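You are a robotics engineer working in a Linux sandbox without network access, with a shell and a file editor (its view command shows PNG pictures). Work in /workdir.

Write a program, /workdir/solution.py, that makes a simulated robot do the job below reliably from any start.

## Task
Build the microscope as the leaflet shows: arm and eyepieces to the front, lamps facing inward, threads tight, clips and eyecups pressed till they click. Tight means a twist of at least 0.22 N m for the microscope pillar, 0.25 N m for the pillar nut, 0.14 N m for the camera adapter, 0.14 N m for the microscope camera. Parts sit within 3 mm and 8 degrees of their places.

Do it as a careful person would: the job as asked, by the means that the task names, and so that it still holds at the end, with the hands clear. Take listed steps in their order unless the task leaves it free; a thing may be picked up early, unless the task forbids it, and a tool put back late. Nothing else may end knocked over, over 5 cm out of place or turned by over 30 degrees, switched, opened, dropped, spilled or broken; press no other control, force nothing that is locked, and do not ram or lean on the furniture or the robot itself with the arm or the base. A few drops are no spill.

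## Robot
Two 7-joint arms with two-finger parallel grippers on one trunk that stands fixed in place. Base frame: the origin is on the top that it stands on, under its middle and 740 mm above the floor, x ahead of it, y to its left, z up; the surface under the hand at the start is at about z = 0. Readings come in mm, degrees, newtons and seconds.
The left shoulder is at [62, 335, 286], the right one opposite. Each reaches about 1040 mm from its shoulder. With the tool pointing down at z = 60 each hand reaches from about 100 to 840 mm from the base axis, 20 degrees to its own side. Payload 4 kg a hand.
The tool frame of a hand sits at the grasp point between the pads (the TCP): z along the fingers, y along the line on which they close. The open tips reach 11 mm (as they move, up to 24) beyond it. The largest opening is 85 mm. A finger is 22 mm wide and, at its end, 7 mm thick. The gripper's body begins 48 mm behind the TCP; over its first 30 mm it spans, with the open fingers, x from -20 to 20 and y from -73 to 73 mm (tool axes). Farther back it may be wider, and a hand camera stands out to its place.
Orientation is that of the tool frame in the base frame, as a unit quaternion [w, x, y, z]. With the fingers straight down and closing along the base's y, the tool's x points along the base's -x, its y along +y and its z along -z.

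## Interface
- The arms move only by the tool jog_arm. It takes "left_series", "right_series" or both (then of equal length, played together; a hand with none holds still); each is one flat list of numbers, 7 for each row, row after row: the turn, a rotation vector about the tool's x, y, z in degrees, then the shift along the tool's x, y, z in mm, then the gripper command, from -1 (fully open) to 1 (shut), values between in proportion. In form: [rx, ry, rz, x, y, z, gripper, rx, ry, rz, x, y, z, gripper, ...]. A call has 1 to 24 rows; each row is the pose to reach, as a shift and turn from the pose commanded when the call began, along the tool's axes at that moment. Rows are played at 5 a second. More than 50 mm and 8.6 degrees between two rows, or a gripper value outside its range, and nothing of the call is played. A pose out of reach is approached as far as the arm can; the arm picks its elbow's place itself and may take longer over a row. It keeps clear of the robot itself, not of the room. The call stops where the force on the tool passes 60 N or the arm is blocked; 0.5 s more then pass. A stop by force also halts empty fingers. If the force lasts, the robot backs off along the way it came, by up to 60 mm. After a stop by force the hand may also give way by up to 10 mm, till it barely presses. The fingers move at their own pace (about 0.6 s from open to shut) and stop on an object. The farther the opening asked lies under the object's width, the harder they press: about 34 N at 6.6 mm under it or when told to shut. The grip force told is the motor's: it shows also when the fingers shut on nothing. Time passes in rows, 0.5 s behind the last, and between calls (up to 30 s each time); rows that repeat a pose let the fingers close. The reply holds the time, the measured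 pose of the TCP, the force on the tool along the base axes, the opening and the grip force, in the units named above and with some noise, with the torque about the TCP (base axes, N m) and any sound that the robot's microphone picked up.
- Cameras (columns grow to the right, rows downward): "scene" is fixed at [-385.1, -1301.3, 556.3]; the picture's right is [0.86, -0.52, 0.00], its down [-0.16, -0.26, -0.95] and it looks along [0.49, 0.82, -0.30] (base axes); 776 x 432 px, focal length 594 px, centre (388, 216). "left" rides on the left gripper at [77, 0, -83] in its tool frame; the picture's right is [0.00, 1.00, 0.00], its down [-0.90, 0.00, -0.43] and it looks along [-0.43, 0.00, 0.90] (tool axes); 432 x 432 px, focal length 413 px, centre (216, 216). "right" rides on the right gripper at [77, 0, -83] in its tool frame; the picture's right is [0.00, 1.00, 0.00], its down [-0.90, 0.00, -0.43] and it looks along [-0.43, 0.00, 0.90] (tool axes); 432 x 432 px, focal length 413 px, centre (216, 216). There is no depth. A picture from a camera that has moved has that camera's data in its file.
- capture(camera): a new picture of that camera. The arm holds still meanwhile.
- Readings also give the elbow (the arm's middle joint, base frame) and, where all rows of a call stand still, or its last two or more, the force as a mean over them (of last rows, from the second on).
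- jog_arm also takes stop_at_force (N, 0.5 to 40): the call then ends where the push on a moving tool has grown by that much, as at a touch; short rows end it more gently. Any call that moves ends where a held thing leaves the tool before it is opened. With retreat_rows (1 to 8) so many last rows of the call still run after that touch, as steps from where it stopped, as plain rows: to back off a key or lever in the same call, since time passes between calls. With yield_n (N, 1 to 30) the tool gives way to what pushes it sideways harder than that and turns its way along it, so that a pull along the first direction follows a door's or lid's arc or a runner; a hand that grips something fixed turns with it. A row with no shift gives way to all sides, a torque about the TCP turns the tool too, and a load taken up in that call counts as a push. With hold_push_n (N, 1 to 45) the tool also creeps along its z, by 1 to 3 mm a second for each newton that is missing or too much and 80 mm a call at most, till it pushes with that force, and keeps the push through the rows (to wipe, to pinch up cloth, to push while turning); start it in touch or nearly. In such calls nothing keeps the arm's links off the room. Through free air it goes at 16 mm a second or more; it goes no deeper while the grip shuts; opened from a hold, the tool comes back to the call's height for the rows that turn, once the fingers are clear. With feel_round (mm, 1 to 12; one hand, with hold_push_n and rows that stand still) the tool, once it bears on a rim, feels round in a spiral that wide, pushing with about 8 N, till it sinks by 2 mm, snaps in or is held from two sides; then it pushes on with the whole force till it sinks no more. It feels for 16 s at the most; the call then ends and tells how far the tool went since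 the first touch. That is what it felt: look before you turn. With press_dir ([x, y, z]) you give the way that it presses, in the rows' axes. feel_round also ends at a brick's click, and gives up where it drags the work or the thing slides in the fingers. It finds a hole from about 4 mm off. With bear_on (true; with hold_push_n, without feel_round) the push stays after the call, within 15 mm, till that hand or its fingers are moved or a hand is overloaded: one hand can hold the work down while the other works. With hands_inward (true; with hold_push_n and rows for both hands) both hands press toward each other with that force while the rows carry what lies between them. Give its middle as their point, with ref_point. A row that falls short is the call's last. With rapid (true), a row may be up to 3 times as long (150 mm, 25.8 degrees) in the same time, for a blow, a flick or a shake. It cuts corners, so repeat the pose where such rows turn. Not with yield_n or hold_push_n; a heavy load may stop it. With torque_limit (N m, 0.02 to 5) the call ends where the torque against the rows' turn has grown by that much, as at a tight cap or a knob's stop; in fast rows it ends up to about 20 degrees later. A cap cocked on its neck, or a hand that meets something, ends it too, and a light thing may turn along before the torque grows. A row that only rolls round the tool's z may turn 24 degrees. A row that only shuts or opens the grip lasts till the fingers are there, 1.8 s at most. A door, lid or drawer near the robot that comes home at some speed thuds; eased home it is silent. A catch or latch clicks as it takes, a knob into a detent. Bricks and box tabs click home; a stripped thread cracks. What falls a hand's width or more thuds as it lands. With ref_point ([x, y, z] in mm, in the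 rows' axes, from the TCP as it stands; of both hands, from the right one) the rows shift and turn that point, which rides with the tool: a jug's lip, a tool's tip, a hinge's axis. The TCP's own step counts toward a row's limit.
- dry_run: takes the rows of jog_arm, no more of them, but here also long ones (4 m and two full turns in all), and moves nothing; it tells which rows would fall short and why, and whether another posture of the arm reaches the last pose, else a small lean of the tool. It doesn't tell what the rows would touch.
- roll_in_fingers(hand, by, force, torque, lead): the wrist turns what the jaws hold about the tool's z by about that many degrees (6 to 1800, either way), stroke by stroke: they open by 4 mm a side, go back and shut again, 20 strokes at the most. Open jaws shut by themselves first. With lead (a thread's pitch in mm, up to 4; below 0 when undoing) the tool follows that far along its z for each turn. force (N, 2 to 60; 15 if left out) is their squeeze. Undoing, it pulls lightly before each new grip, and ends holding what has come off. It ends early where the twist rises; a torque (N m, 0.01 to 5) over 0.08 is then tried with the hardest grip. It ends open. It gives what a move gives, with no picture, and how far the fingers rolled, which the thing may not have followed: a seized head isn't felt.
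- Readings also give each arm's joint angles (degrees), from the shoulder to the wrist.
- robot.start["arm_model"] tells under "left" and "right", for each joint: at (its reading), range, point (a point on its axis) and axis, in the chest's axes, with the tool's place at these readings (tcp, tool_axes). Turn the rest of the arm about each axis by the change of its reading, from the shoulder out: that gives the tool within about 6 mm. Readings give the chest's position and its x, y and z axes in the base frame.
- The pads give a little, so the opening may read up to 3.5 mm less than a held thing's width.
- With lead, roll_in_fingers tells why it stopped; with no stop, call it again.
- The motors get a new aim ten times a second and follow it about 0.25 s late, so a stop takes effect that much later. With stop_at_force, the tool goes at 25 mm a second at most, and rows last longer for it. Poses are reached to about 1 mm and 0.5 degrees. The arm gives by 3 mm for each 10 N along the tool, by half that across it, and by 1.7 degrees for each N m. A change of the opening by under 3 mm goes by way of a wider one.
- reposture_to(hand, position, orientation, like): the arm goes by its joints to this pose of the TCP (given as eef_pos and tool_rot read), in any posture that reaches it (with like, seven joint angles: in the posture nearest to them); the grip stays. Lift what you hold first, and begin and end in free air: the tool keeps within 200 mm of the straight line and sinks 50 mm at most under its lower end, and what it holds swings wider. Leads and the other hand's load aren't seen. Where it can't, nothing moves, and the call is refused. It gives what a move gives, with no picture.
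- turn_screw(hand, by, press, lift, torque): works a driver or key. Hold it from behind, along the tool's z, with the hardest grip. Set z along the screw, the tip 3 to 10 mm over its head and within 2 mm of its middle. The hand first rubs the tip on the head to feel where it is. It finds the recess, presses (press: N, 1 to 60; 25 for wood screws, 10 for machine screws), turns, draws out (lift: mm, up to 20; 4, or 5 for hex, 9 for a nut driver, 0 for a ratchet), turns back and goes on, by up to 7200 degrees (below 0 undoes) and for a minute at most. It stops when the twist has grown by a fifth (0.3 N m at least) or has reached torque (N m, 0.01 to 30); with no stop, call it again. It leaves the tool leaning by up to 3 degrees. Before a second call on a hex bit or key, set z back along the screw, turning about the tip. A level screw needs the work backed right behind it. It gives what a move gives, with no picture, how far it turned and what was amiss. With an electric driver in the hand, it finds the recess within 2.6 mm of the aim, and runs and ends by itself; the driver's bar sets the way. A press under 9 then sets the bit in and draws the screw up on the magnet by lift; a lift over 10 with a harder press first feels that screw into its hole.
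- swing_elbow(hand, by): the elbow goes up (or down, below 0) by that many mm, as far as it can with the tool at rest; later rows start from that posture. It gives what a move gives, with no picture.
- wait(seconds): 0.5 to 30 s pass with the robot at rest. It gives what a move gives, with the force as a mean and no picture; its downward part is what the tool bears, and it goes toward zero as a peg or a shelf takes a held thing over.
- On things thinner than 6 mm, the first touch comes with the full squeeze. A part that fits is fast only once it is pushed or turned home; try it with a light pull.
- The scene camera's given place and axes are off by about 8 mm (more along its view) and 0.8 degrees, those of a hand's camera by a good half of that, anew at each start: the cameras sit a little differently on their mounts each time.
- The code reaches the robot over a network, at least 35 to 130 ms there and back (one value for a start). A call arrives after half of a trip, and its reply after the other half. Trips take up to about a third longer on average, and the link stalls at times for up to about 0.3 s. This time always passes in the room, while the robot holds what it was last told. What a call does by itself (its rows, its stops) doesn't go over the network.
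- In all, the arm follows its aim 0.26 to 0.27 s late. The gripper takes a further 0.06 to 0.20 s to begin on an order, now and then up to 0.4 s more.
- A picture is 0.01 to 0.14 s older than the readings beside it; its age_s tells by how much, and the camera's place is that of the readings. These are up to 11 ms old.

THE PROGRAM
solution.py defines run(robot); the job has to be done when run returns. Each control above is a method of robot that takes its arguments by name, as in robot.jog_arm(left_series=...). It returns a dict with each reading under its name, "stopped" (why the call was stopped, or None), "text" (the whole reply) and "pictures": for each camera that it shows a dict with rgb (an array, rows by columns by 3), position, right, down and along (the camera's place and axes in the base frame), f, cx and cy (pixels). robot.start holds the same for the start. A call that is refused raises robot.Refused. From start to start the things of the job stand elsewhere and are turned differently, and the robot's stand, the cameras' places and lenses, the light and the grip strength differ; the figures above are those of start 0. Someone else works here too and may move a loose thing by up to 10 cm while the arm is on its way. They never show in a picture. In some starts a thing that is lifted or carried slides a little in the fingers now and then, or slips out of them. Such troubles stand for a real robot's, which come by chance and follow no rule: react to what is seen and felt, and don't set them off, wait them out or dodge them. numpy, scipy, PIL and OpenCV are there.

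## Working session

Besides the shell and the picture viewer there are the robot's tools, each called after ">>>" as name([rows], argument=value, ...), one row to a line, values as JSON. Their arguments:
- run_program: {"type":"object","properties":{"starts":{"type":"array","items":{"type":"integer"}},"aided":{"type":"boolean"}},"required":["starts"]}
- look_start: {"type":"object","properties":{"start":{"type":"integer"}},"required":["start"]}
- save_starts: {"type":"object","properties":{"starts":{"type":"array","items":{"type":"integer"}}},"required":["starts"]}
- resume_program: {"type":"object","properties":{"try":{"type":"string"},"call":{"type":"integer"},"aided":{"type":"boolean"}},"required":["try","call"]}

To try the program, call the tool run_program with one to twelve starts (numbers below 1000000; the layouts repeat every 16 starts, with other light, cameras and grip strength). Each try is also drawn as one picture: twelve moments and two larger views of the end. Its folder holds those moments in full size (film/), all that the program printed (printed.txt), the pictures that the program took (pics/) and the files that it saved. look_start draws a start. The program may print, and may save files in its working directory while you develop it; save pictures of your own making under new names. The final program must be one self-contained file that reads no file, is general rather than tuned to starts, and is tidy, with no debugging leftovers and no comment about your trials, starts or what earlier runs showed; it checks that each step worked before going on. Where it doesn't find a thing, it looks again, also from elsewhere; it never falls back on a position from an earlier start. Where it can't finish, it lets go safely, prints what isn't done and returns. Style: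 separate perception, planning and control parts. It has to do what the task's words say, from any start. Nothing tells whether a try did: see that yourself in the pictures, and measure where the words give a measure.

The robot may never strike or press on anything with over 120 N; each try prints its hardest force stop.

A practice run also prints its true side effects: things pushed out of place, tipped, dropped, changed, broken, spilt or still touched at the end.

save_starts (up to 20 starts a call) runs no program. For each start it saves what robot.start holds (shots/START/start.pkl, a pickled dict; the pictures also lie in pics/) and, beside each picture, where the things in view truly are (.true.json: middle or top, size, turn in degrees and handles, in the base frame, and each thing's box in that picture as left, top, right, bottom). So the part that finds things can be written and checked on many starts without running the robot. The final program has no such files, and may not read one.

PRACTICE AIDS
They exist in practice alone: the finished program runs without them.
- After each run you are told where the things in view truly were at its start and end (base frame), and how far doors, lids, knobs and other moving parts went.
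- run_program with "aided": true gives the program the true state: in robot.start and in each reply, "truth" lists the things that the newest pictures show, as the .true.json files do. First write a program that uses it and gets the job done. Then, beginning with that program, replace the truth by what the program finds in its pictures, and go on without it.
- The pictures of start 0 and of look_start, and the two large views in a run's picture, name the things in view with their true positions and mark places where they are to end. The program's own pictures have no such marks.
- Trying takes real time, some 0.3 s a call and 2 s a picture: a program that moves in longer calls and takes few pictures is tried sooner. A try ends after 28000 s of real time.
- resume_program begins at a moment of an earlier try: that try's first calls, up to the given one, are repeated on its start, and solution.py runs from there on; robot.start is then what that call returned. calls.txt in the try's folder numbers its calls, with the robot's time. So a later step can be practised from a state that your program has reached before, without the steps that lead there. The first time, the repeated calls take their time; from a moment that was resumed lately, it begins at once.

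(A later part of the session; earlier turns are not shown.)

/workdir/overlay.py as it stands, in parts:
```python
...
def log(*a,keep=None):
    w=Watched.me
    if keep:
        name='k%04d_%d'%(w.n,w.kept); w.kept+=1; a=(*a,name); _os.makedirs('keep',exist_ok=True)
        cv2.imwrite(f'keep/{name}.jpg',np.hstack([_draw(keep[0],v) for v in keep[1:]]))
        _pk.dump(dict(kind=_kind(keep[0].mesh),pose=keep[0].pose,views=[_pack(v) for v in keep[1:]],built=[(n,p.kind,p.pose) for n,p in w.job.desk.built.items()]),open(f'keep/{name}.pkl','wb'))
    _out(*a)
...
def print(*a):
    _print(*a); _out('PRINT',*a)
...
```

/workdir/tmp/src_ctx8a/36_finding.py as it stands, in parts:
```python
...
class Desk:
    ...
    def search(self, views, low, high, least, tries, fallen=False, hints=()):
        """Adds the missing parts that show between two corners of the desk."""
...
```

View /workdir/tmp/a.png

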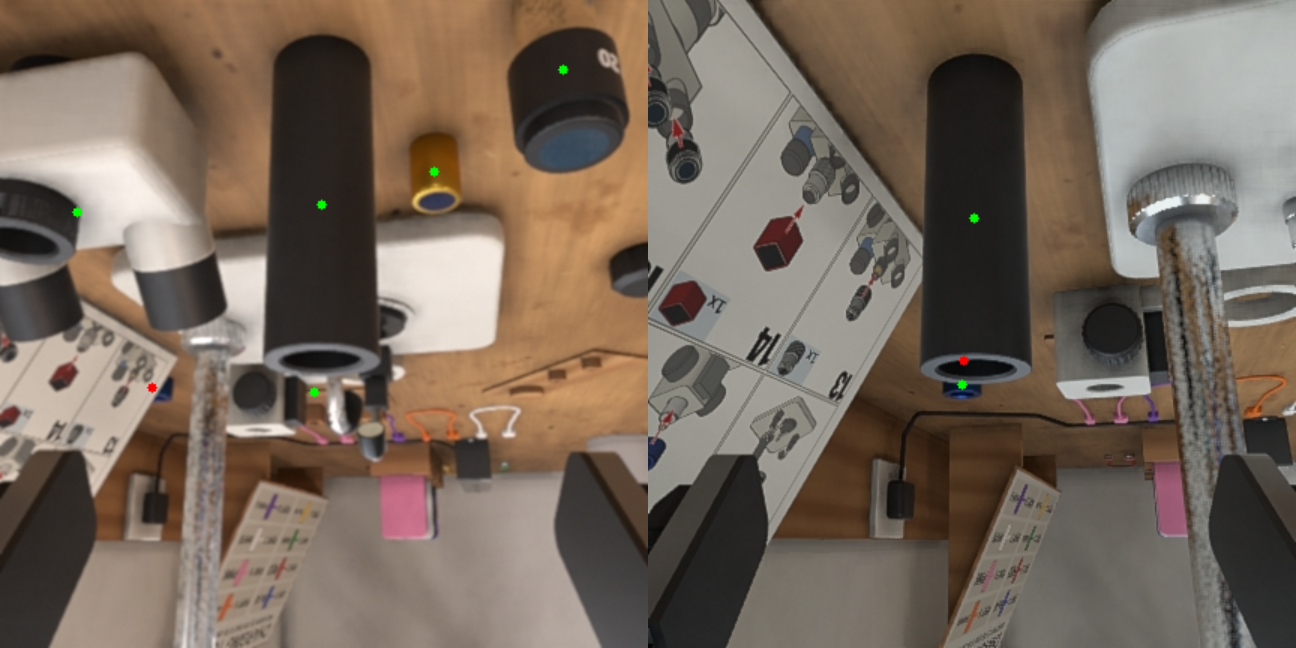

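```bash
cd /workdir; cat > tmp/yaws.py <<'EOF'
import sys,re
for run in sys.argv[1:]:
    out=[];name=''
    for l in open(run+'/log.txt'):
        if '=====' in l: name=l.split('=====')[1].split('real')[0].strip()
        if 'TRUTH' in l:
            d={m[0]:int(m[1]) for m in re.findall(r'(\w+) [-\d,]+ y(-?\d+)',l)}
            if 'arm' in d and 'sleeve' in d and re.search(r'arm [-\d]+,[-\d]+,170',l):
                w=lambda a:(a+180)%360-180
                out.append('%s:%d%s'%(name.replace('the ','').replace('make sure that','ms')[:14].replace(' ','_'),w(d['arm']-d['base']),'/%d'%w(d['head']-d['base']) if re.search(r'head [-\d]+,[-\d]+,23',l) else ''))
    print(run[-2:],' '.join(out))
EOF
python3 tmp/yaws.py runs/035_start{64,65,66,67,68,70,71,72,73}; for s in 70 73 66; do grep -n "===== turn the arm" -B8 -A22 runs/035_start$s/log.txt | grep "tighten\|skew\|swivel\|plan\|=====" | cut -c1-200; done
```

```text
64 fit_pillar_nut:1 turn_arm_to_fr:1 fit_zoom_body:0 fit_viewing_he:0 straighten_vie:0/0 fit_relay_lens:0/0 fit_camera_ada:0/-1 fit_camera:0/-12 turn_head_to_f:0/-16 fit_first_eyep:0/0 fit_second_eye:0/-2 fit_first_eyec:0/-1 ms_first_eyecu:0/-1 fit_second_eye:0/-1 ms_second_eyec:0/0 ms_arm_points_:0/0 ms_head_points:0/0
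65 fit_collar:3 fit_pillar_nut:3 turn_arm_to_fr:3 fit_zoom_body:0 fit_viewing_he:0 straighten_vie:0/-1 fit_relay_lens:0/-1 fit_camera_ada:0/-2 fit_camera:-1/-11 turn_head_to_f:-1/-23 fit_first_eyep:-1/0 fit_second_eye:-1/-1 fit_first_eyec:-1/1 ms_first_eyecu:-1/0 fit_second_eye:-1/0 ms_second_eyec:-1/1 ms_arm_points_:-1/1 ms_head_points:-1/1
66 fit_collar:4 fit_pillar_nut:4 turn_arm_to_fr:4 fit_zoom_body:0 fit_viewing_he:0 straighten_vie:0/0 fit_relay_lens:0/0 fit_camera_ada:0/0 fit_camera:0/-8 turn_head_to_f:-2/-14 fit_first_eyep:-2/0 fit_second_eye:-2/-1 fit_first_eyec:-2/0 ms_first_eyecu:-2/0 fit_second_eye:-2/0 ms_second_eyec:-2/1 ms_arm_points_:-2/1 ms_head_points:-1/3
67 fit_collar:2 fit_pillar_nut:2 turn_arm_to_fr:2 fit_zoom_body:1 fit_viewing_he:1 straighten_vie:1/1 fit_relay_lens:1/1 fit_camera_ada:1/1 fit_camera:1/-6 turn_head_to_f:1/-11 fit_first_eyep:1/0 fit_second_eye:1/-1 fit_first_eyec:1/0 ms_first_eyecu:1/-3 fit_second_eye:1/-3 ms_second_eyec:1/0 ms_arm_points_:1/0 ms_head_points:1/0
68 fit_pillar_nut:3 turn_arm_to_fr:3 fit_zoom_body:0 fit_viewing_he:0 straighten_vie:0/1 fit_relay_lens:0/1 fit_camera_ada:0/2 fit_camera:0/-7 turn_head_to_f:0/-12 fit_first_eyep:0/0 fit_second_eye:0/-2 fit_first_eyec:0/-1 ms_first_eyecu:0/-1 fit_second_eye:0/-1 ms_second_eyec:0/-1 ms_arm_points_:0/-1 ms_head_points:0/-1
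70 fit_collar:3 fit_pillar_nut:3 turn_arm_to_fr:4 fit_zoom_body:2 fit_viewing_he:2 straighten_vie:2/2 fit_relay_lens:2/0 fit_camera_ada:2/0 fit_camera:3/-13 turn_head_to_f:2/-17 fit_first_eyep:2/0 fit_second_eye:2/-2 fit_first_eyec:2/-2 ms_first_eyecu:2/-2 fit_second_eye:2/-2 ms_second_eyec:2/-1 ms_arm_points_:2/-1 ms_head_points:2/-9
71 fit_collar:3 fit_pillar_nut:3 turn_arm_to_fr:3 fit_zoom_body:0 fit_viewing_he:0 straighten_vie:0/0 fit_relay_lens:0/0 fit_camera_ada:0/-1 fit_camera:0/-10 turn_head_to_f:0/-20 fit_first_eyep:0/0 fit_second_eye:0/-1 fit_first_eyec:0/-1 ms_first_eyecu:0/-1 fit_second_eye:0/-1 ms_second_eyec:0/-1 ms_arm_points_:0/-1 ms_head_points:0/-1
72 fit_pillar_nut:3 turn_arm_to_fr:3 fit_zoom_body:0 fit_viewing_he:0 straighten_vie:0/1 fit_relay_lens:0/1 fit_camera_ada:0/1 fit_camera:0/-3 turn_head_to_f:0/-14 fit_first_eyep:0/-1 fit_second_eye:0/-2 fit_first_eyec:0/0 ms_first_eyecu:0/0 fit_second_eye:0/0 ms_second_eyec:0/1 ms_arm_points_:0/1 ms_head_points:0/1
73 fit_collar:4 fit_pillar_nut:4 turn_arm_to_fr:3 fit_zoom_body:3 straighten_vie:3/3 fit_relay_lens:3/1 fit_camera_ada:3/1 fit_camera:3/-12 turn_head_to_f:3/-18 fit_first_eyep:3/0 fit_second_eye:3/0 fit_first_eyec:3/1 ms_head_points:2/-7
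265- 756   1231   tighten 0.30 True 15.56 [ 0.01  0.04 -0.09] [-0.3  0.5 -0.4] [ 0.35  0.   25.7 ] stopped in row 14 (right hand): the torque grew by the amount asked; the commanded pose is now the me
268- 760   1238   tighten 0.36 True 2.13 [-0.02 -0.02  0.02] [-0.2 -0.7  0.4] [-0.04 -0.2  26.  ] stopped in row 3 (right hand): the torque grew by the amount asked; the commanded pose is now the meas
269: 768   1246 ===== turn the arm to the front real 1411 cpu 163
272- 769   1246 skew focus arm 4.04
273- 770   1246 plan arm right grip 0 tilt 55 az 270 len 18.00 cost 2.35
278- 790   1277   swivel 4.04 1.49 0.05 stopped in row 5 (right hand): the torque grew by the amount asked; the commanded pose is now the measured one
280- 798   1285 skew focus arm 2.55
281- 800   1293 plan arm left grip 0 tilt 55 az 90 len 18.00 cost 2.28
286- 820   1318   swivel 2.55 0.36 -0.04 stopped in row 4 (left hand): the torque grew by the amount asked; the commanded pose is now the measured one
288- 828   1327 skew focus arm 3.61
289- 830   1332 plan arm right grip 0 tilt 55 az 270 len 18.00 cost 2.08
1502-2085   2367   tighten 0.30 True 14.61 [ 0.01  0.03 -0.09] [-0.1 -0.6  0.2] [ 0.02 -0.01 25.6 ] stopped in row 14 (left hand): the torque grew by the amount asked; the commanded pose is now the me
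1505-2089   2374   tighten 0.36 True 3.28 [-0.01  0.02  0.01] [ 1.4 -1.1  0.4] [ 0.07  0.08 25.5 ] stopped in row 4 (left hand): the torque grew by the amount asked; the commanded pose is now the meas
1506:2097   2382 ===== turn the arm to the front real 2873 cpu 266
1509-2098   2382 skew focus arm 2.90
1510-2100   2389 plan arm right grip 0 tilt 55 az 270 len 18.00 cost 2.02
1515-2120   2417   swivel 2.90 0.66 0.03 stopped in row 4 (right hand): the torque grew by the amount asked; the commanded pose is now the measured one
1517-2128   2425 skew focus arm 2.70
1518-2129   2425 plan arm right grip 0 tilt 55 az 270 len 18.00 cost 2.40
1523-2145   2445   swivel 2.70 0.32 -0.07 stopped in row 4 (right hand): the torque grew by the amount asked; the commanded pose is now the measured one
1525-2153   2454 skew focus arm 2.83
1526-2154   2454 plan arm right grip 0 tilt 55 az 270 len 18.00 cost 2.43
278- 817   1274   tighten 0.30 True 16.54 [ 0.02  0.01 -0.09] [ 0.9  0.4 -1. ] [ 0.11  0.1  26.6 ] stopped in row 15 (right hand): the torque grew by the amount asked; the commanded pose is now the me
281- 820   1280   tighten 0.36 True 2.92 [ 0.05  0.01 -0.04] [ 0.  -0.2  0.3] [-0.14 -0.34 25.4 ] stopped in row 4 (right hand): the torque grew by the amount asked; the commanded pose is now the meas
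282: 828   1288 ===== turn the arm to the front real 1642 cpu 158
285- 829   1288 skew focus arm 3.38
286- 830   1288 plan arm right grip 0 tilt 55 az 270 len 18.00 cost 2.29
291- 848   1317   swivel 3.38 2.75 0.34 None
293- 851   1320   swivel 3.38 3.48 0.38 None
295- 859   1328 skew focus arm 0.30
296- 859   1328 ===== fit the zoom body real 1680 cpu 163
298- 862   1328 plan zoom right grip 0 tilt 0 az 45 len 23.00 cost 1.40
304- 908   1406 plan zoom right grip 0 tilt 0 az 45 len 23.00 cost 1.40
```

```bash
cd /workdir; grep "=====" runs/035_start73/log.txt | cut -c1-90 | head -20; grep -n "===== fit the pillar r" -A75 runs/035_start73/log.txt | grep -v TRUTH | cut -c1-200 | head -70
```

```text
 119    204 ===== fit the stage disc real 793 cpu 173
 166    262 ===== fit the first clip real 839 cpu 176
 232    334 ===== straighten the first clip real 917 cpu 181
 233    334 ===== make sure that the first clip holds real 918 cpu 182
 234    334 ===== fit the second clip real 919 cpu 182
 311    419 ===== straighten the second clip real 1007 cpu 184
 312    419 ===== make sure that the second clip holds real 1008 cpu 185
 313    419 ===== fit the first lamp real 1009 cpu 185
 377    504 ===== fit the second lamp real 1085 cpu 191
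 459    639 ===== fit the pillar real 1215 cpu 212
1799   1888 ===== make sure that the pillar is tight real 2436 cpu 236
1800   1888 ===== fit the riser sleeve real 2437 cpu 236
1888   1998 ===== fit the focus arm real 2525 cpu 243
1949   2081 ===== fit the collar real 2604 cpu 257
2008   2158 ===== fit the pillar nut real 2666 cpu 262
2097   2382 ===== turn the arm to the front real 2873 cpu 266
2182   2485 ===== fit the zoom body real 2961 cpu 275
2278   2603 ===== fit the viewing head real 3065 cpu 288
2337   2680 ===== straighten the viewing head real 3130 cpu 300
2369   2726 ===== fit the relay lens real 3168 cpu 308
126: 459    639 ===== fit the pillar real 1215 cpu 212
128- 464    648 plan pillar left grip 0 tilt 0 az 270 len 34.00 cost 1.59
129- 468    657 seen pillar [ 0.13 -0.97  0.    0.    0.   -0.  ] 0.64 k0468_34
130- 478    670 grip 21.80 43.3 [ 0.24 -0.15  0.23] [ 0.88  0.05 -0.02  0.   -0.16 -0.16]
131- 480    671 in hand [-0.06  1.02 -0.33  0.25  0.04 -0.  ] 0.64 k0480_35
132- 484    679 hold 0.79 21.80 k0484_36
133- 488    682 hold 0.70 21.80 k0488_37
134- 488    682 locate base [-0.43 -0.18  0.   -0.   -0.   -0.06] 0.88 169 k0488_38
135- 499    694   lower 9.50 False [ 0.05  1.46  9.1   0.15 -0.09  0.19]
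136- 500    695   force [-0.36 -0.3  -0.53] at [-0.14  1.79  9.11  0.25 -0.03  0.19]
137- 501    696   lower 3.40 True [-0.49  0.69  6.11  0.35  0.02  0.19]
138- 503    699   force [-0.18 -3.09  3.59] at [-0.25  0.45  6.11  0.25 -0.03  0.19]
139- 505    701   force [ 1.25 -0.28  6.86] at [-0.03  0.46  6.11  0.31 -0.13  0.19]
140- 506    702   lower 3.11 True [-0.39  0.42  6.11  0.25 -0.03  0.19]
141- 508    705   force [ 0.02 -3.09  6.28] at [-0.25  0.45  6.11  0.25 -0.03  0.19]
142- 511    706 hold 0.67 21.80 k0511_39
143- 512    708   force [ 0.17 -2.96  6.48] at [-0.25  0.45  6.11  0.25 -0.03  0.19]
144- 514    710   lower 3.11 True [-0.49  0.69  6.11  0.35  0.02  0.19]
145- 516    712   force [-0.99 -0.17  7.52] at [-0.41  0.64  6.11  0.35  0.02  0.19]
146- 517    713   stroke 25 False 6.21 [ 0.2 -0.3 -2.5] [0. 0. 0.] [ 0.14 -1.79]
147- 518    714   stroke 36 False 6.21 [-1.2  0.5  0.4] [ 0.   -0.02  0.04] [-0.18 -1.87]
148- 519    715   stroke 36 False 6.21 [-0.5 -0.5 -0.3] [-0.02  0.03 -0.02] [-0.09 -1.91]
149- 520    716   stroke 36 False 6.21 [0.  0.2 0.1] [-0.02  0.01 -0.02] [-0.05 -1.87]
150- 521    717   stroke 36 False 6.21 [-0.6 -0.2  0. ] [ 0.    0.01 -0.02] [-0.05 -1.89]
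151- 522    718   stroke 36 False 6.21 [ 0.8 -0.3 -0.2] [-0.01 -0.03  0.01] [-0.01 -1.87]
152- 523    718   stroke 36 False 6.21 [-0.3 -0.7 -0.3] [0.03 0.   0.02] [-0.07 -1.85]
153- 524    719   stroke 36 False 6.21 [ 0.3  1.2 -0.4] [-0.05  0.02  0.  ] [-0.04 -1.8 ]
154- 525    720   stroke 36 False 6.21 [-0.6  0.5 -0.1] [-0.02  0.01  0.  ] [-0.07 -1.89]
155- 526    721   stroke 36 False 6.21 [0.5 0.2 0.1] [-0.01  0.    0.  ] [-0.02 -1.93]
156- 527    722   stroke 36 False 6.21 [-0.3 -0.2  0.3] [ 0.05 -0.02  0.  ] [-0.06 -1.94]
157- 528    723   stroke 36 False 6.21 [-0.3  0.  -0.1] [ 0.04 -0.01 -0.05] [-0.04 -1.93]
158- 529    723   stroke 36 False 6.21 [-1.1  0.6 -0.1] [-0.01 -0.01 -0.02] [-0.01 -1.93]
159- 530    724   stroke 36 False 6.21 [-0.3 -0.4 -0.3] [-0.05  0.04 -0.01] [ 0.07 -1.97]
160- 531    725   stroke 36 False 6.21 [0.3 0.  0.1] [-0.01  0.05 -0.04] [ 0.09 -1.94]
161- 532    726   stroke 36 False 6.21 [-0.3 -1.7  0. ] [ 0.04 -0.01  0.02] [ 0.07 -1.94]
162- 533    727   stroke 36 False 6.21 [-0.1 -1.3  0. ] [ 0.   -0.03 -0.04] [ 0.09 -1.81]
163- 534    728   stroke 36 False 6.21 [-1.3 -0.1  1. ] [0.   0.01 0.  ] [ 0.1  -1.72]
164- 535    728   stroke 36 False 6.21 [-0.8 -0.4 -0.4] [-0.03 -0.02 -0.04] [ 0.2  -1.71]
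165- 536    729   stroke 36 False 6.21 [-0.4  0.5  0.2] [-0.01 -0.02 -0.03] [ 0.26 -1.68]
166- 537    730   stroke 36 False 6.21 [ 0.  -0.7 -1. ] [0.03 0.01 0.  ] [ 0.29 -1.72]
167- 538    731   stroke 36 False 6.21 [0.  0.9 0.6] [ 0.02 -0.01 -0.03] [ 0.29 -1.66]
168- 539    732   stroke 36 False 6.21 [ 0.  -0.3  0.3] [-0.02 -0.02  0.04] [ 0.29 -1.73]
169- 540    732   stroke 36 False 6.21 [-0.4 -0.6  0.3] [ 0.01 -0.02 -0.02] [ 0.29 -1.71]
170- 541    733   stroke 36 False 6.21 [0.1 0.5 0.2] [ 0.03  0.03 -0.01] [ 0.32 -1.66]
171- 542    734   stroke 36 False 6.21 [-0.5 -0.1 -0.3] [ 0.04  0.03 -0.03] [ 0.31 -1.7 ]
172- 543    735   stroke 36 False 6.21 [-0.2  0.   0.2] [ 0.01  0.01 -0.03] [ 0.35 -1.69]
173- 544    736   stroke 36 False 6.21 [ 0.  -0.7  0.5] [-0.01  0.03 -0.03] [ 0.36 -1.69]
174- 545    736   stroke 36 False 6.21 [-0.4 -0.2  0. ] [-0.02  0.01  0.  ] [ 0.36 -1.64]
175- 546    737   stroke 36 False 6.21 [-0.4 -0.3  0.4] [0. 0. 0.] [ 0.39 -1.63]
176- 547    738   stroke 36 False 6.21 [ 0.4 -0.6 -0.1] [-0.03  0.02  0.02] [ 0.42 -1.6 ]
177- 548    739   stroke 36 False 6.21 [-0.5 -0.1  0.8] [-0.01  0.03 -0.01] [ 0.39 -1.56]
178- 549    740   stroke 36 False 6.21 [-2.1 -0.3  0.1] [ 0.06  0.01 -0.02] [ 0.43 -1.55]
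179- 550    740   stroke 36 False 6.21 [-0.2 -0.2  0. ] [-0.01 -0.03  0.  ] [ 0.59 -1.53]
180- 551    741   stroke 36 False 6.21 [ 0.1 -0.7  0.3] [ 0.   -0.02 -0.01] [ 0.6  -1.51]
181- 552    742   stroke 36 False 6.21 [-0.3 -0.2  0.8] [-0.01 -0.01 -0.03] [ 0.59 -1.46]
182- 553    743   stroke 36 False 6.21 [-0.7  0.2 -0.3] [-0.05  0.01  0.01] [ 0.62 -1.44]
183- 554    744   stroke 36 False 6.21 [-0.3  0.3  0.8] [-0.02 -0.02 -0.06] [ 0.67 -1.46]
184- 555    745   stroke 36 False 6.21 [-0.7  0.8  0.6] [ 0.01 -0.01 -0.01] [ 0.69 -1.48]
185- 556    745   stroke 36 False 6.21 [ 0.4 -0.5 -0.8] [-0.02 -0.02 -0.02] [ 0.74 -1.54]
186- 557    746   stroke 36 False 6.21 [-0.4  0.7  0.5] [ 0.01  0.04 -0.06] [ 0.71 -1.5 ]
187- 558    747   stroke 36 False 6.21 [-0.2 -0.1  0.4] [-0.01  0.01 -0.01] [ 0.74 -1.56]
188- 559    748   stroke 36 False 6.21 [ 0.8  0.  -0.3] [ 0.    0.   -0.02] [ 0.76 -1.55]
189- 560    749   stroke 36 False 6.21 [-0.3 -0.2  0.3] [ 0.01  0.   -0.04] [ 0.7  -1.55]
190- 561    750   stroke 36 False 6.21 [ 0.1 -0.1 -0.1] [-0.03 -0.03  0.  ] [ 0.72 -1.53]
191- 562    750   stroke 36 False 6.21 [0.3 0.5 0.2] [0.01 0.01 0.  ] [ 0.71 -1.53]
192- 563    751   stroke 36 False 6.21 [-1.  -0.5  1. ] [ 0.04  0.02 -0.01] [ 0.69 -1.56]
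193- 564    752   stroke 36 False 6.21 [-0.3  0.8  0.4] [-0.03 -0.01 -0.02] [ 0.77 -1.52]
194- 565    753   stroke 36 False 6.21 [-0.3 -0.2 -0.2] [ 0.03  0.02 -0.07] [ 0.79 -1.58]
195- 566    754   stroke 36 False 6.21 [ 0.3 -0.2 -0.2] [ 0.03 -0.01 -0.05] [ 0.81 -1.57]
196- 567    754   stroke 36 False 6.21 [ 0.3 -0.4 -0.5] [ 0.   -0.01  0.01] [ 0.79 -1.55]
```

```bash
cd /workdir; for s in 64 65 66 67 68 69 70 71 72 73; do echo "== $s $(grep strength runs/035_start$s/log.txt | cut -c12-)"; awk '/===== fit the pillar real/,/===== fit the riser/' runs/035_start$s/log.txt | grep -B1 "tighten\|=====\|PRINT\|plan\|TRUTH" | grep -v "^--\|force\|seen" | sed -E 's/TRUTH.*(pillar [^|]*).*/TRUTH \1/; s/stopped in row.*//' | grep -v "TRUTH base" | cut -c1-150; done | cut -c6- | head -150
```

```text
  strength [12.3, 17.0]
   668 ===== fit the pillar real 917 cpu 173
   668 TRUTH pillar 471,-252,106 y-134 t0
   678 plan pillar right grip 0 tilt 0 az 90 len 34.00 cost 2.15
   881   tighten 0.25 False 26.85 [0.01 0.03 0.18] [-0.4  0.   0.2] [ -1.09  -0.18 188.96] None
   894   tighten 0.25 True 26.47 [0.03 0.   0.02] [ 0.3 -0.3 -0.8] [  0.17  -0.58 188.9 ] 
   904   tighten 0.33 False 17.71 [ 0.02 -0.02  0.1 ] [ 0.6  1.5 -2. ] [ -0.96  -0.39 188.  ] None
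   913 ===== make sure that the pillar is tight real 1146 cpu 180
   913 TRUTH pillar 456,-104,126 y168 t0
   913 plan NONE
   913 plan pillar right grip - tilt 45 az 300 len 10.00 cost 1.70
   947   tighten 0.33 True 5.10 [ 0.01 -0.02 -0.05] [ 0.8 -0.5  0.2] [ 3.35 -7.37 25.6 ] 
   956   tighten 0.43 True 17.38 [ 0.05  0.06 -0.09] [-2.5  0.7 -1. ] [ 1.88 -8.08 25.6 ] 
   964 ===== fit the riser sleeve real 1201 cpu 189
  strength [19.8, 18.8]
   555 ===== fit the pillar real 630 cpu 97
   555 plan pillar right grip 0 tilt 0 az 0 len 34.00 cost 1.40
   705   tighten 0.25 True 5.79 [0.01 0.02 0.02] [ 0.5 -0.6 -0.7] [ -0.18   0.22 188.51] 
   714   tighten 0.33 True 15.80 [ 0.01  0.02 -0.1 ] [0.7 1.5 0.8] [  0.48  -0.11 188.51] 
   725   tighten 0.43 False 20.74 [-0.07 -0.03  0.22] [ 1.5  0.5 -2.7] [ -0.28   0.3  188.51] None
   735 ===== make sure that the pillar is tight real 814 cpu 101
   735 TRUTH pillar 363,-266,126 y175 t0
   735 ===== fit the riser sleeve real 815 cpu 101
  strength [26.5, 27.3]
   621 ===== fit the pillar real 996 cpu 128
   621 plan pillar left grip 0 tilt 0 az 270 len 34.00 cost 2.10
   782   tighten 0.25 True 7.09 [ 0.    0.01 -0.07] [-0.9  0.4  0.2] [  0.04   0.47 188.79] 
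   790   tighten 0.33 True 12.12 [-0.05  0.04 -0.1 ] [ 0.6 -0.2  0.5] [  0.09  -0.37 189.29] 
   799   tighten 0.43 False 20.34 [ 0.04 -0.02  0.29] [-2.8  1.6  1.2] [  0.35  -0.29 188.79] None
   808 ===== make sure that the pillar is tight real 1172 cpu 136
   808 TRUTH pillar 415,-8,126 y-20 t0
   808 ===== fit the riser sleeve real 1173 cpu 136
  strength [31.9, 34.2]
   638 ===== fit the pillar real 1119 cpu 105
   638 plan pillar right grip 0 tilt 0 az 90 len 34.00 cost 2.20
   815   tighten 0.25 True 17.74 [-0.01  0.03 -0.01] [ 2.  -1.5  0.3] [  0.02  -0.27 189.4 ] 
   823   tighten 0.33 True 8.39 [-0.02  0.01 -0.1 ] [0.2 0.3 0.1] [  0.15  -0.56 188.6 ] 
   832   tighten 0.43 True 16.45 [ 0.04  0.   -0.08] [ 0.  -0.9  1.1] [  0.15   0.02 189.4 ] 
   841 ===== make sure that the pillar is tight real 1309 cpu 109
   841 TRUTH pillar 413,-516,126 y68 t0
   841 ===== fit the riser sleeve real 1310 cpu 109
  strength [27.7, 28.7]
   606 ===== fit the pillar real 1209 cpu 137
   606 plan pillar right grip 0 tilt 0 az 225 len 34.00 cost 2.07
   752   tighten 0.25 True 7.39 [-0.01 -0.01 -0.14] [-1.   1.7 -0.2] [ -0.61  -0.11 188.11] 
   761   tighten 0.33 True 14.39 [ 0.03  0.02 -0.25] [-0.2  1.1  0.1] [ -0.38   0.2  189.21] 
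   770   tighten 0.43 False 20.59 [-0.01  0.02  0.33] [0.7 0.8 0.6] [ -0.22   0.35 188.01] None
   779 ===== make sure that the pillar is tight real 1365 cpu 141
   779 TRUTH pillar 399,-411,126 y148 t0
   779 ===== fit the riser sleeve real 1366 cpu 141
  strength [17.2, 18.4]
   803 ===== fit the pillar real 1077 cpu 221
   803 plan pillar right grip 0 tilt 0 az 0 len 34.00 cost 1.40
   991   tighten 0.25 True 8.30 [0.01 0.06 0.04] [-1.7  1.3  0.6] [ -0.19   0.12 188.69] 
   999   tighten 0.33 True 16.02 [ 0.01  0.   -0.09] [0.7 0.7 0.9] [ -0.42   0.04 188.69] 
  1009   tighten 0.43 False 20.59 [0.03 0.04 0.27] [ 0.6 -1.2  2.5] [  0.29   0.38 189.19] None
  1018 ===== make sure that the pillar is tight real 1296 cpu 226
  1018 TRUTH pillar 422,-356,126 y58 t0
  1018 ===== fit the riser sleeve real 1297 cpu 226
  strength [25.2, 27.3]
   607 ===== fit the pillar real 742 cpu 139
   607 plan pillar left grip 0 tilt 0 az 0 len 34.00 cost 1.40
   758   tighten 0.25 True 5.82 [-0.01  0.04 -0.13] [ 0.2 -0.4 -0.3] [ -0.04   0.21 188.4 ] 
   766   tighten 0.33 True 8.94 [ 0.   -0.02 -0.28] [0.7 0.6 0. ] [ -0.25   0.37 189.2 ] 
   775   tighten 0.43 False 20.25 [0.03 0.03 0.4 ] [-0.3  0.8  0.1] [  0.29   0.3  187.9 ] None
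   784 ===== make sure that the pillar is tight real 914 cpu 142
   784 TRUTH pillar 438,-17,126 y62 t0
   784 ===== fit the riser sleeve real 915 cpu 142
  strength [15.8, 15.4]
   709 ===== fit the pillar real 1231 cpu 198
   709 TRUTH pillar 447,-362,106 y-82 t0
   709 plan pillar right grip 0 tilt 0 az 0 len 34.00 cost 1.40
   889   tighten 0.25 False 26.68 [-0.01  0.02  0.07] [-1.8  0.1  0.5] [ -0.07  -0.26 188.82] None
   903   tighten 0.25 False 26.44 [0.01 0.   0.23] [-0.3 -0.3  0.4] [ -0.23  -0.24 188.8 ] None
   915   tighten 0.25 False 26.51 [ 0.02 -0.02  0.18] [ 0.8  2.2 -0.3] [ -0.09   0.07 189.4 ] None
   932   tighten 0.25 False 26.81 [0.03 0.   0.06] [-0.1 -0.1  1.1] [  0.02   0.07 188.9 ] None
   946   tighten 0.25 False 26.89 [ 0.01 -0.02  0.08] [-0.4  0.   0.1] [ -0.49   0.77 188.6 ] None
   955 ===== make sure that the pillar is tight real 1436 cpu 202
   955 TRUTH pillar 363,-416,126 y-65 t0
   955 plan NONE
   955 plan NONE
   955 plan NONE
   955 plan NONE
   964 plan pillar left grip - tilt -55 az 285 len 10.00 cost 6.20
   994   tighten 0.25 True 5.68 [ 0.03  0.03 -0.05] [1.  0.8 0.1] [-0.32 12.29 23.4 ] 
  1004   tighten 0.33 True 15.34 [-0.05 -0.03  0.11] [ 0.6  0.  -0.1] [ 1.33 12.31 24.1 ] 
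  1015   tighten 0.43 False 20.67 [0.04 0.02 0.33] [0.8 0.4 0.5] [ 2.1  11.39 23.8 ] None
  1025 ===== fit the riser sleeve real 1499 cpu 209
  strength [17.3, 17.4]
   728 ===== fit the pillar real 1061 cpu 205
   728 plan pillar right grip 0 tilt 0 az 15 len 34.00 cost 1.40
   881   tighten 0.25 True 9.42 [ 0.04  0.01 -0.08] [-0.3 -0.2  0.1] [  0.38   0.2  188.28] 
   890   tighten 0.33 False 17.62 [-0.01  0.    0.18] [-0.2  0.1  3.8] [  0.47   0.01 189.38] None
   899 ===== make sure that the pillar is tight real 1231 cpu 209
   899 TRUTH pillar 353,-573,126 y-111 t0
   899 plan NONE
   899 plan arm right grip 0 tilt 0 az 270 len 18.00 cost 4.10 via [ 54. 166.] up 1.00
   942 slid [ -1.19 -23.25  -6.3  -20.1    0.14  -0.1 ] 0.56 0.54 k0573_43
   942 PRINT The arm has slid in the fingers by 12 mm and 20 degrees.
   942 PRINT Trying to make sure that the pillar is tight: the arm sits badly in the fingers.
   968 plan pillar right grip - tilt 45 az 75 len 10.00 cost 1.76
   997   tighten 0.33 True 22.46 [ 0.04 -0.02 -0.11] [0.5 0.2 0.4] [ 5.21  5.72 25.9 ] 
   997 PRINT Trying to make sure that the pillar is tight: row 3 steps farther than a row can; nothing moved.
  1007 plan pillar right grip - tilt 45 az 75 len 10.00 cost 3.26
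  1035   tighten 0.33 False 26.86 [0.   0.03 0.36] [ 0.5 -0.2  1.6] [ 6.41  6.12 25.6 ] None
  1044 ===== fit the riser sleeve real 1358 cpu 229
  strength [34.9, 35.0]
   639 ===== fit the pillar real 1215 cpu 212
   648 plan pillar left grip 0 tilt 0 az 270 len 34.00 cost 1.59
  1695   stroke 36 False 6.11 [-0.4 -0.1 -0.2] [-0.01 -0.02 -0.01] [11.64  2.96]
  1695 PRINT Trying to fit the pillar: row 6 steps farther than a row can; nothing moved.
  1727 in guide [ 0.12 -0.41  4.    0.   -0.    0.  ] 0.67 k1738_40
  1742 plan pillar left grip 0 tilt 0 az 120 len 34.00 cost 0.70
  1862   tighten 0.25 True 9.91 [-0.02 -0.01 -0.11] [ 0.1 -0.6  0.5] [  0.49   0.13 189.25] 
  1870   tighten 0.33 True 10.97 [-0.01 -0.04 -0.01] [0.9 0.3 0.3] [  0.18  -0.19 190.45] 
  1880   tighten 0.43 False 20.24 [ 0.01 -0.01  0.37] [0.6 0.6 0.3] [  0.09   0.05 188.45] None
  1888 ===== make sure that the pillar is tight real 2436 cpu 236
  1888 TRUTH pillar 76,-175,126 y-55 t0
  1888 ===== fit the riser sleeve real 2437 cpu 236
```

```bash
cd /workdir; grep -h "X regripped\|X limit" runs/034_start*/log.txt | cut -c1-110 | head -60; sed -n '/stroke 36/,$p' runs/035_start73/log.txt | grep -v "stroke 36" | head -40 | cut -c1-200; sed -n 515,520p runs/035_start73/calls.txt | cut -c1-400
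```

```text
 269    442   X regripped hand 21.0 [0.01 0.   0.  ] [-0.23 -0.31  2.73] B-90 P-173
 274    447   X limit 0.20 hand 17.4 [0.02 0.01 0.   0.02] [0.15 0.07 0.1 ] B-90 P-176
 278    451   X regripped hand 17.4 [-0.02 -0.02  0.03] [-0.07  0.17 -0.1 ] B-90 P-176
 302    473   X regripped hand 11.6 [0.01 0.01 0.02] [-0.29 -0.12  0.03] B-90 P179
 307    477   X limit 0.30 hand 9.9 [-0.12 -0.18 -0.16 -0.12] [-0.13  0.05  0.16] B-90 P177
 311    482   X regripped hand 10.4 [0.04 0.03 0.01] [ 0.33 -0.61 -0.08] B-90 P178
 662    979   X regripped hand -16.2 [-0.01  0.02  0.03] [-0.36 -0.28  2.44] B-90 P172 S16 A-83 C-128 N150
 667    983   X limit 0.25 hand -17.6 [-0.05 -0.03 -0.04 -0.03] [-0.17 -0.09  0.19] B-90 P172 S16 A-83 C-128 N
 671    988   X regripped hand -17.5 [0.01 0.04 0.03] [0.08 0.45 0.39] B-90 P172 S16 A-83 C-128 N149
 695   1009   X regripped hand -19.5 [0.05 0.02 0.05] [ 0.09 -0.07  0.06] B-90 P172 S16 A-84 C-128 N148
 700   1015   X limit 0.33 hand -23.0 [-0.11 -0.05  0.    0.  ] [-0.19 -0.38  0.08] B-90 P172 S16 A-84 C-128 N
 704   1020   X regripped hand -22.8 [0.01 0.04 0.02] [-0.03  0.04  0.21] B-90 P172 S16 A-84 C-128 N144
 276    452   X regripped hand -69.6 [-0.02 -0.01  0.02] [0.06 0.27 0.06] B-90 P-178
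 281    458   X limit 0.20 hand -76.1 [-0.11 -0.12 -0.15 -0.11] [-0.41  0.13  0.16] B-90 P-178
 285    463   X regripped hand -75.6 [-0.02 -0.03 -0.03] [-0.13 -0.14  0.2 ] B-90 P-178
 309    484   X regripped hand -81.6 [ 0.   -0.01  0.03] [-2.14  0.01  0.55] B-90 P-178
 314    493   X limit 0.30 hand -101.7 [-0.1  -0.08 -0.13 -0.08] [-0.25 -0.23 -0.04] B-90 P-178
 318    499   X regripped hand -11.3 [0.04 0.06 0.01] [-0.34 -1.03  0.21] B-90 P-178
 728   1088   X regripped hand -26.9 [-0.03 -0.01 -0.02] [0.62 1.14 0.51] B-90 P-180 S-102 A-85 C-70 N73
 733   1092   X limit 0.25 hand -28.0 [-0.2  -0.17 -0.11 -0.13] [ 0.22  0.08 -0.15] B-90 P-180 S-102 A-85 C-70
 737   1098   X regripped hand -28.0 [ 0.02 -0.05 -0.04] [0.12 0.04 0.27] B-90 P-180 S-102 A-85 C-70 N72
 761   1119   X regripped hand -29.8 [ 0.   -0.02 -0.04] [0.44 0.05 0.1 ] B-90 P-180 S-102 A-85 C-70 N71
 766   1124   X limit 0.33 hand -32.6 [-0.07 -0.08 -0.11 -0.09] [0.06 0.24 0.49] B-90 P-180 S-102 A-85 C-70 N6
 770   1129   X regripped hand -32.6 [-0.02  0.    0.  ] [0.06 0.69 0.48] B-90 P-180 S-102 A-85 C-70 N68
 282    473   X regripped hand -63.0 [0.   0.   0.01] [1.61 0.76 0.6 ] B-89 P-8
 287    478   X limit 0.20 hand -64.7 [-0.05 -0.05 -0.01 -0.03] [0.21 0.   0.1 ] B-89 P-9
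 291    483   X regripped hand -64.7 [ 0.01  0.03 -0.01] [-0.1  -0.01  0.01] B-89 P-9
 315    506   X regripped hand -70.3 [ 0.02  0.02 -0.01] [1.4  0.39 0.11] B-89 P-13
 320    512   X limit 0.30 hand -74.6 [-0.1  -0.11 -0.15 -0.11] [ 0.18 -0.13  0.22] B-89 P-16
 324    516   X regripped hand -74.6 [ 0.    0.03 -0.01] [-2.45 -0.14  0.83] B-89 P-16
 737   1134   X regripped hand 66.1 [ 0.02 -0.01 -0.03] [-0.14 -0.08  0.21] B-89 P-19 S1 A-83 C-123 N-81
 742   1139   X limit 0.25 hand 65.1 [-0.18 -0.13 -0.11 -0.12] [0.27 0.57 0.04] B-89 P-19 S1 A-83 C-123 N-82
 746   1144   X regripped hand 65.6 [-0.04 -0.05 -0.05] [-0.83 -0.13  2.92] B-89 P-19 S1 A-83 C-123 N-81
 770   1167   X regripped hand 63.6 [-0.04 -0.02  0.  ] [-2.34  0.92  0.55] B-89 P-19 S1 A-83 C-123 N-82
 775   1173   X limit 0.33 hand 60.1 [-0.19 -0.17 -0.16 -0.1 ] [-0.66 -0.29  0.21] B-89 P-19 S1 A-83 C-123 N-8
 779   1178   X regripped hand 60.5 [ 0.02 -0.04 -0.01] [0.2  0.08 0.2 ] B-89 P-19 S1 A-83 C-123 N-85
 315    488   X regripped hand -8.1 [-0.01  0.01 -0.03] [-0.12  0.13  0.33] B-93 P155
 320    494   X limit 0.20 hand -14.3 [-0.02 -0.07 -0.08 -0.06] [ 0.   -0.17  0.29] B-93 P155
 324    498   X regripped hand -14.3 [ 0.03 -0.01 -0.03] [-0.2   0.42  0.18] B-93 P155
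 348    521   X regripped hand -20.0 [0.01 0.   0.01] [-0.35 -1.21  0.19] B-93 P154
 353    532   X limit 0.30 hand -41.4 [0.25 0.2  0.24 0.2 ] [-2.27 -2.58  0.2 ] B-93 P154
 357    536   X regripped hand -41.8 [0.06 0.02 0.01] [1.95 1.54 0.09] B-93 P154
 774   1133   X regripped hand -27.3 [-0.02 -0.02 -0.07] [-0.07  0.04  0.33] B-93 P152 S58 A-89 C-153 N138
 779   1137   X limit 0.25 hand -28.2 [-0.13 -0.14 -0.13 -0.15] [ 0.37 -0.35  0.1 ] B-93 P152 S58 A-89 C-153 N
 783   1142   X regripped hand -28.0 [-0.02  0.02 -0.01] [-0.12 -0.3   0.16] B-93 P152 S58 A-89 C-153 N137
 807   1164   X regripped hand -29.8 [-0.02  0.   -0.01] [-0.26 -0.09 -0.01] B-93 P152 S58 A-89 C-153 N136
 812   1170   X limit 0.33 hand -33.2 [-0.03 -0.04 -0.04 -0.07] [-0.26 -0.18  0.1 ] B-93 P152 S58 A-89 C-153 N
 816   1174   X regripped hand -33.2 [-0.01 -0.01  0.01] [0.13 0.09 0.29] B-93 P152 S58 A-89 C-153 N133
 268    458   X regripped hand -70.7 [-0.03 -0.06 -0.03] [-0.66 -0.28  0.18] B-91 P72
 273    463   X limit 0.20 hand -73.5 [ 0.02 -0.02  0.   -0.01] [ 0.06 -0.19  0.02] B-91 P72
 277    468   X regripped hand -73.6 [0.02 0.   0.  ] [-2.35  0.87  0.39] B-91 P72
 301    490   X regripped hand -79.4 [ 0.03 -0.02 -0.05] [ 0.11 -0.14  0.28] B-91 P70
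 306    495   X limit 0.30 hand -80.8 [-0.01 -0.03  0.   -0.04] [ 0.66 -0.35  0.11] B-91 P69
 310    499   X regripped hand -80.8 [ 0.01 -0.01 -0.02] [ 0.69 -0.12  0.18] B-91 P69
 729   1077   X regripped hand 57.4 [ 0.01  0.   -0.03] [-0.09 -0.44  2.39] B-91 P66 S-154 A-87 C-104 N-169
 734   1081   X limit 0.25 hand 56.3 [-0.2  -0.16 -0.12 -0.08] [ 0.68 -0.08  0.08] B-91 P66 S-154 A-87 C-104 N
 738   1087   X regripped hand 56.6 [ 0.   -0.02  0.  ] [-0.25  0.14  2.5 ] B-91 P66 S-154 A-87 C-104 N-170
 762   1108   X regripped hand 54.5 [-0.03  0.   -0.01] [-0.09 -0.14  0.37] B-91 P66 S-154 A-87 C-104 N-171
 767   1113   X limit 0.33 hand 52.0 [-0.04 -0.08 -0.03 -0.03] [ 0.19  0.   -0.1 ] B-91 P66 S-154 A-87 C-104 N
 771   1118   X regripped hand 52.0 [-0.01 -0.03 -0.01] [-0.08 -0.31  0.04] B-91 P66 S-154 A-87 C-104 N-173
1718   1695 PRINT Trying to fit the pillar: row 6 steps farther than a row can; nothing moved.
1738   1727 in guide [ 0.12 -0.41  4.    0.   -0.    0.  ] 0.67 k1738_40
1742   1742 plan pillar left grip 0 tilt 0 az 120 len 34.00 cost 0.70
1759   1765 grip 21.60 43.8 [2.02 1.57 0.81] [-0.24  0.7   0.58  0.03 -0.41  0.32]
1761   1766 in hand [ 0.77 -1.39  0.25 -0.24 -0.2   0.  ] 0.67 k1761_41
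1762   1767   force [-1.95 -2.12  0.85] at [ 0.52  0.3   4.   -0.02  0.03 -0.32]
1764   1769   lower 1.00 True [ 0.93  0.33  4.    0.02 -0.13 -0.32]
1766   1772   force [ 0.04 -1.1   4.  ] at [ 0.93  0.43  4.    0.02 -0.13 -0.32]
1767   1776   stroke 125 False 3.60 [0.2 1.2 4. ] [ 0.07 -0.02  0.05] [0.61 0.29]
1768   1781   regrip 21.60 43.8 [-0.4  0.5  0. ] [  0.29   0.1  187.76]
1769   1786   stroke 299 False 4.13 [1.9 3.4 5.7] [-0.08 -0.16  0.  ] [ 0.72 -0.24]
1770   1792   regrip 21.60 44.1 [-1.1 -0.7  0.7] [ -1.22  -0.39 187.83]
1771   1797   stroke 478 False 3.63 [ 1.7 -1.5  3.6] [0.07 0.05 0.01] [1.87 0.16]
1772   1803   regrip 21.60 43.6 [-0.3  0.4  1.2] [ -0.26  -0.33 187.43]
1773   1808   stroke 659 False 2.03 [ 1.3 -0.3  4.3] [0.12 0.02 0.04] [1.16 0.04]
1774   1814   regrip 21.60 44.0 [-0.6 -0.7  0.1] [ -1.04  -0.14 188.63]
1775   1820   stroke 840 False 2.62 [ 1.  -0.2  2.9] [ 0.02 -0.14  0.06] [ 1.71 -0.08]
1776   1825   regrip 21.60 44.3 [-0.6 -1.7  1. ] [ -0.07   0.13 186.63]
1777   1830   stroke 1019 False -0.26 [ 0.7 -0.4  2.9] [-0.31 -0.07  0.04] [ 0.78 -0.04]
1778   1835   regrip 21.60 43.9 [-0.4  2.6  0.4] [ -0.97  -0.31 187.73]
1779   1841   stroke 1199 False -0.06 [ 1.1 -0.5  3.8] [0.05 0.04 0.05] [1.56 0.3 ]
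1780   1846   regrip 21.60 44.0 [ 0.2 -0.1  1.4] [ -0.02   0.23 187.73]
1781   1851   stroke 1370 False -0.58 [0.2 3.9 1.9] [-0.19  0.04 -0.01] [ 0.26 -0.16]
1782   1853   stroke 1384 True -0.68 [ 0.3 -0.1  1.1] [-0.02  0.02 -0.16] [ 0.35 -0.35]
1783   1856   regrip 21.60 43.7 [-0.8 -1.  -0.2] [  0.33   0.05 189.35]
1784   1858   force [-0.58 -0.04  0.04] at [  75.83 -174.46   20.82    0.08    0.13  147.41]
1785   1862   tighten 0.25 True 9.91 [-0.02 -0.01 -0.11] [ 0.1 -0.6  0.5] [  0.49   0.13 189.25] stopped in row 10 (left hand): the torque grew by the amount asked; the commanded pose is now the measu
1786   1865   regrip 21.80 43.8 [1.5 0.3 0.6] [  0.29  -0.27 190.55]
1787   1866   force [ 1.33 -0.31  0.66] at [  75.73 -174.86   22.02    0.08    0.13  147.73]
1788   1870   tighten 0.33 True 10.97 [-0.01 -0.04 -0.01] [0.9 0.3 0.3] [  0.18  -0.19 190.45] stopped in row 10 (left hand): the torque grew by the amount asked; the commanded pose is now the measure
1789   1873   regrip 21.90 44.0 [ 1.2 -0.6  1.2] [ -0.02   0.51 188.45]
1790   1874   force [ 1.12 -0.13  0.3 ] at [  76.33 -173.81   19.92   -0.21   -0.06  147.81]
1791   1880   tighten 0.43 False 20.24 [ 0.01 -0.01  0.37] [0.6 0.6 0.3] [  0.09   0.05 188.45] None
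1799   1888 ===== make sure that the pillar is tight real 2436 cpu 236
1800   1888 TRUTH base 151,-173,21 y91 t0 | disc 170,-173,24 y-115 t0 | lamp 170,-116,61 y-89 t2 | lamp 172,-229,61 y91 t2 | clip 143,-151,31 y90 t0 | clip 143,-195,31 y92 t0 | pillar 76,-175,126 y-55
1800   1888 ===== fit the riser sleeve real 2437 cpu 236
1801   1888 TRUTH base 151,-173,21 y91 t0 | disc 170,-173,24 y-115 t0 | lamp 170,-116,61 y-89 t2 | lamp 172,-229,61 y91 t2 | clip 143,-151,31 y90 t0 | clip 143,-195,31 y92 t0 | pillar 76,-175,126 y-55
1804   1898 plan sleeve right grip 0 tilt 45 az 300 len 31.11 cost 3.07
1807   1904 seen sleeve [-0.22  0.55  0.   -0.    0.    0.  ] 0.88 k1807_42
1820   1918 grip 34.00 43.2 [0.06 0.1  0.05] [ 0.18 -0.72 -0.65  0.18 -0.22 -0.17]
515 711.0 s jog_arm
516 712.0 s wait
517 713.3 s jog_arm
518 714.4 s jog_arm
519 715.2 s jog_arm
520 716.0 s jog_arm
```

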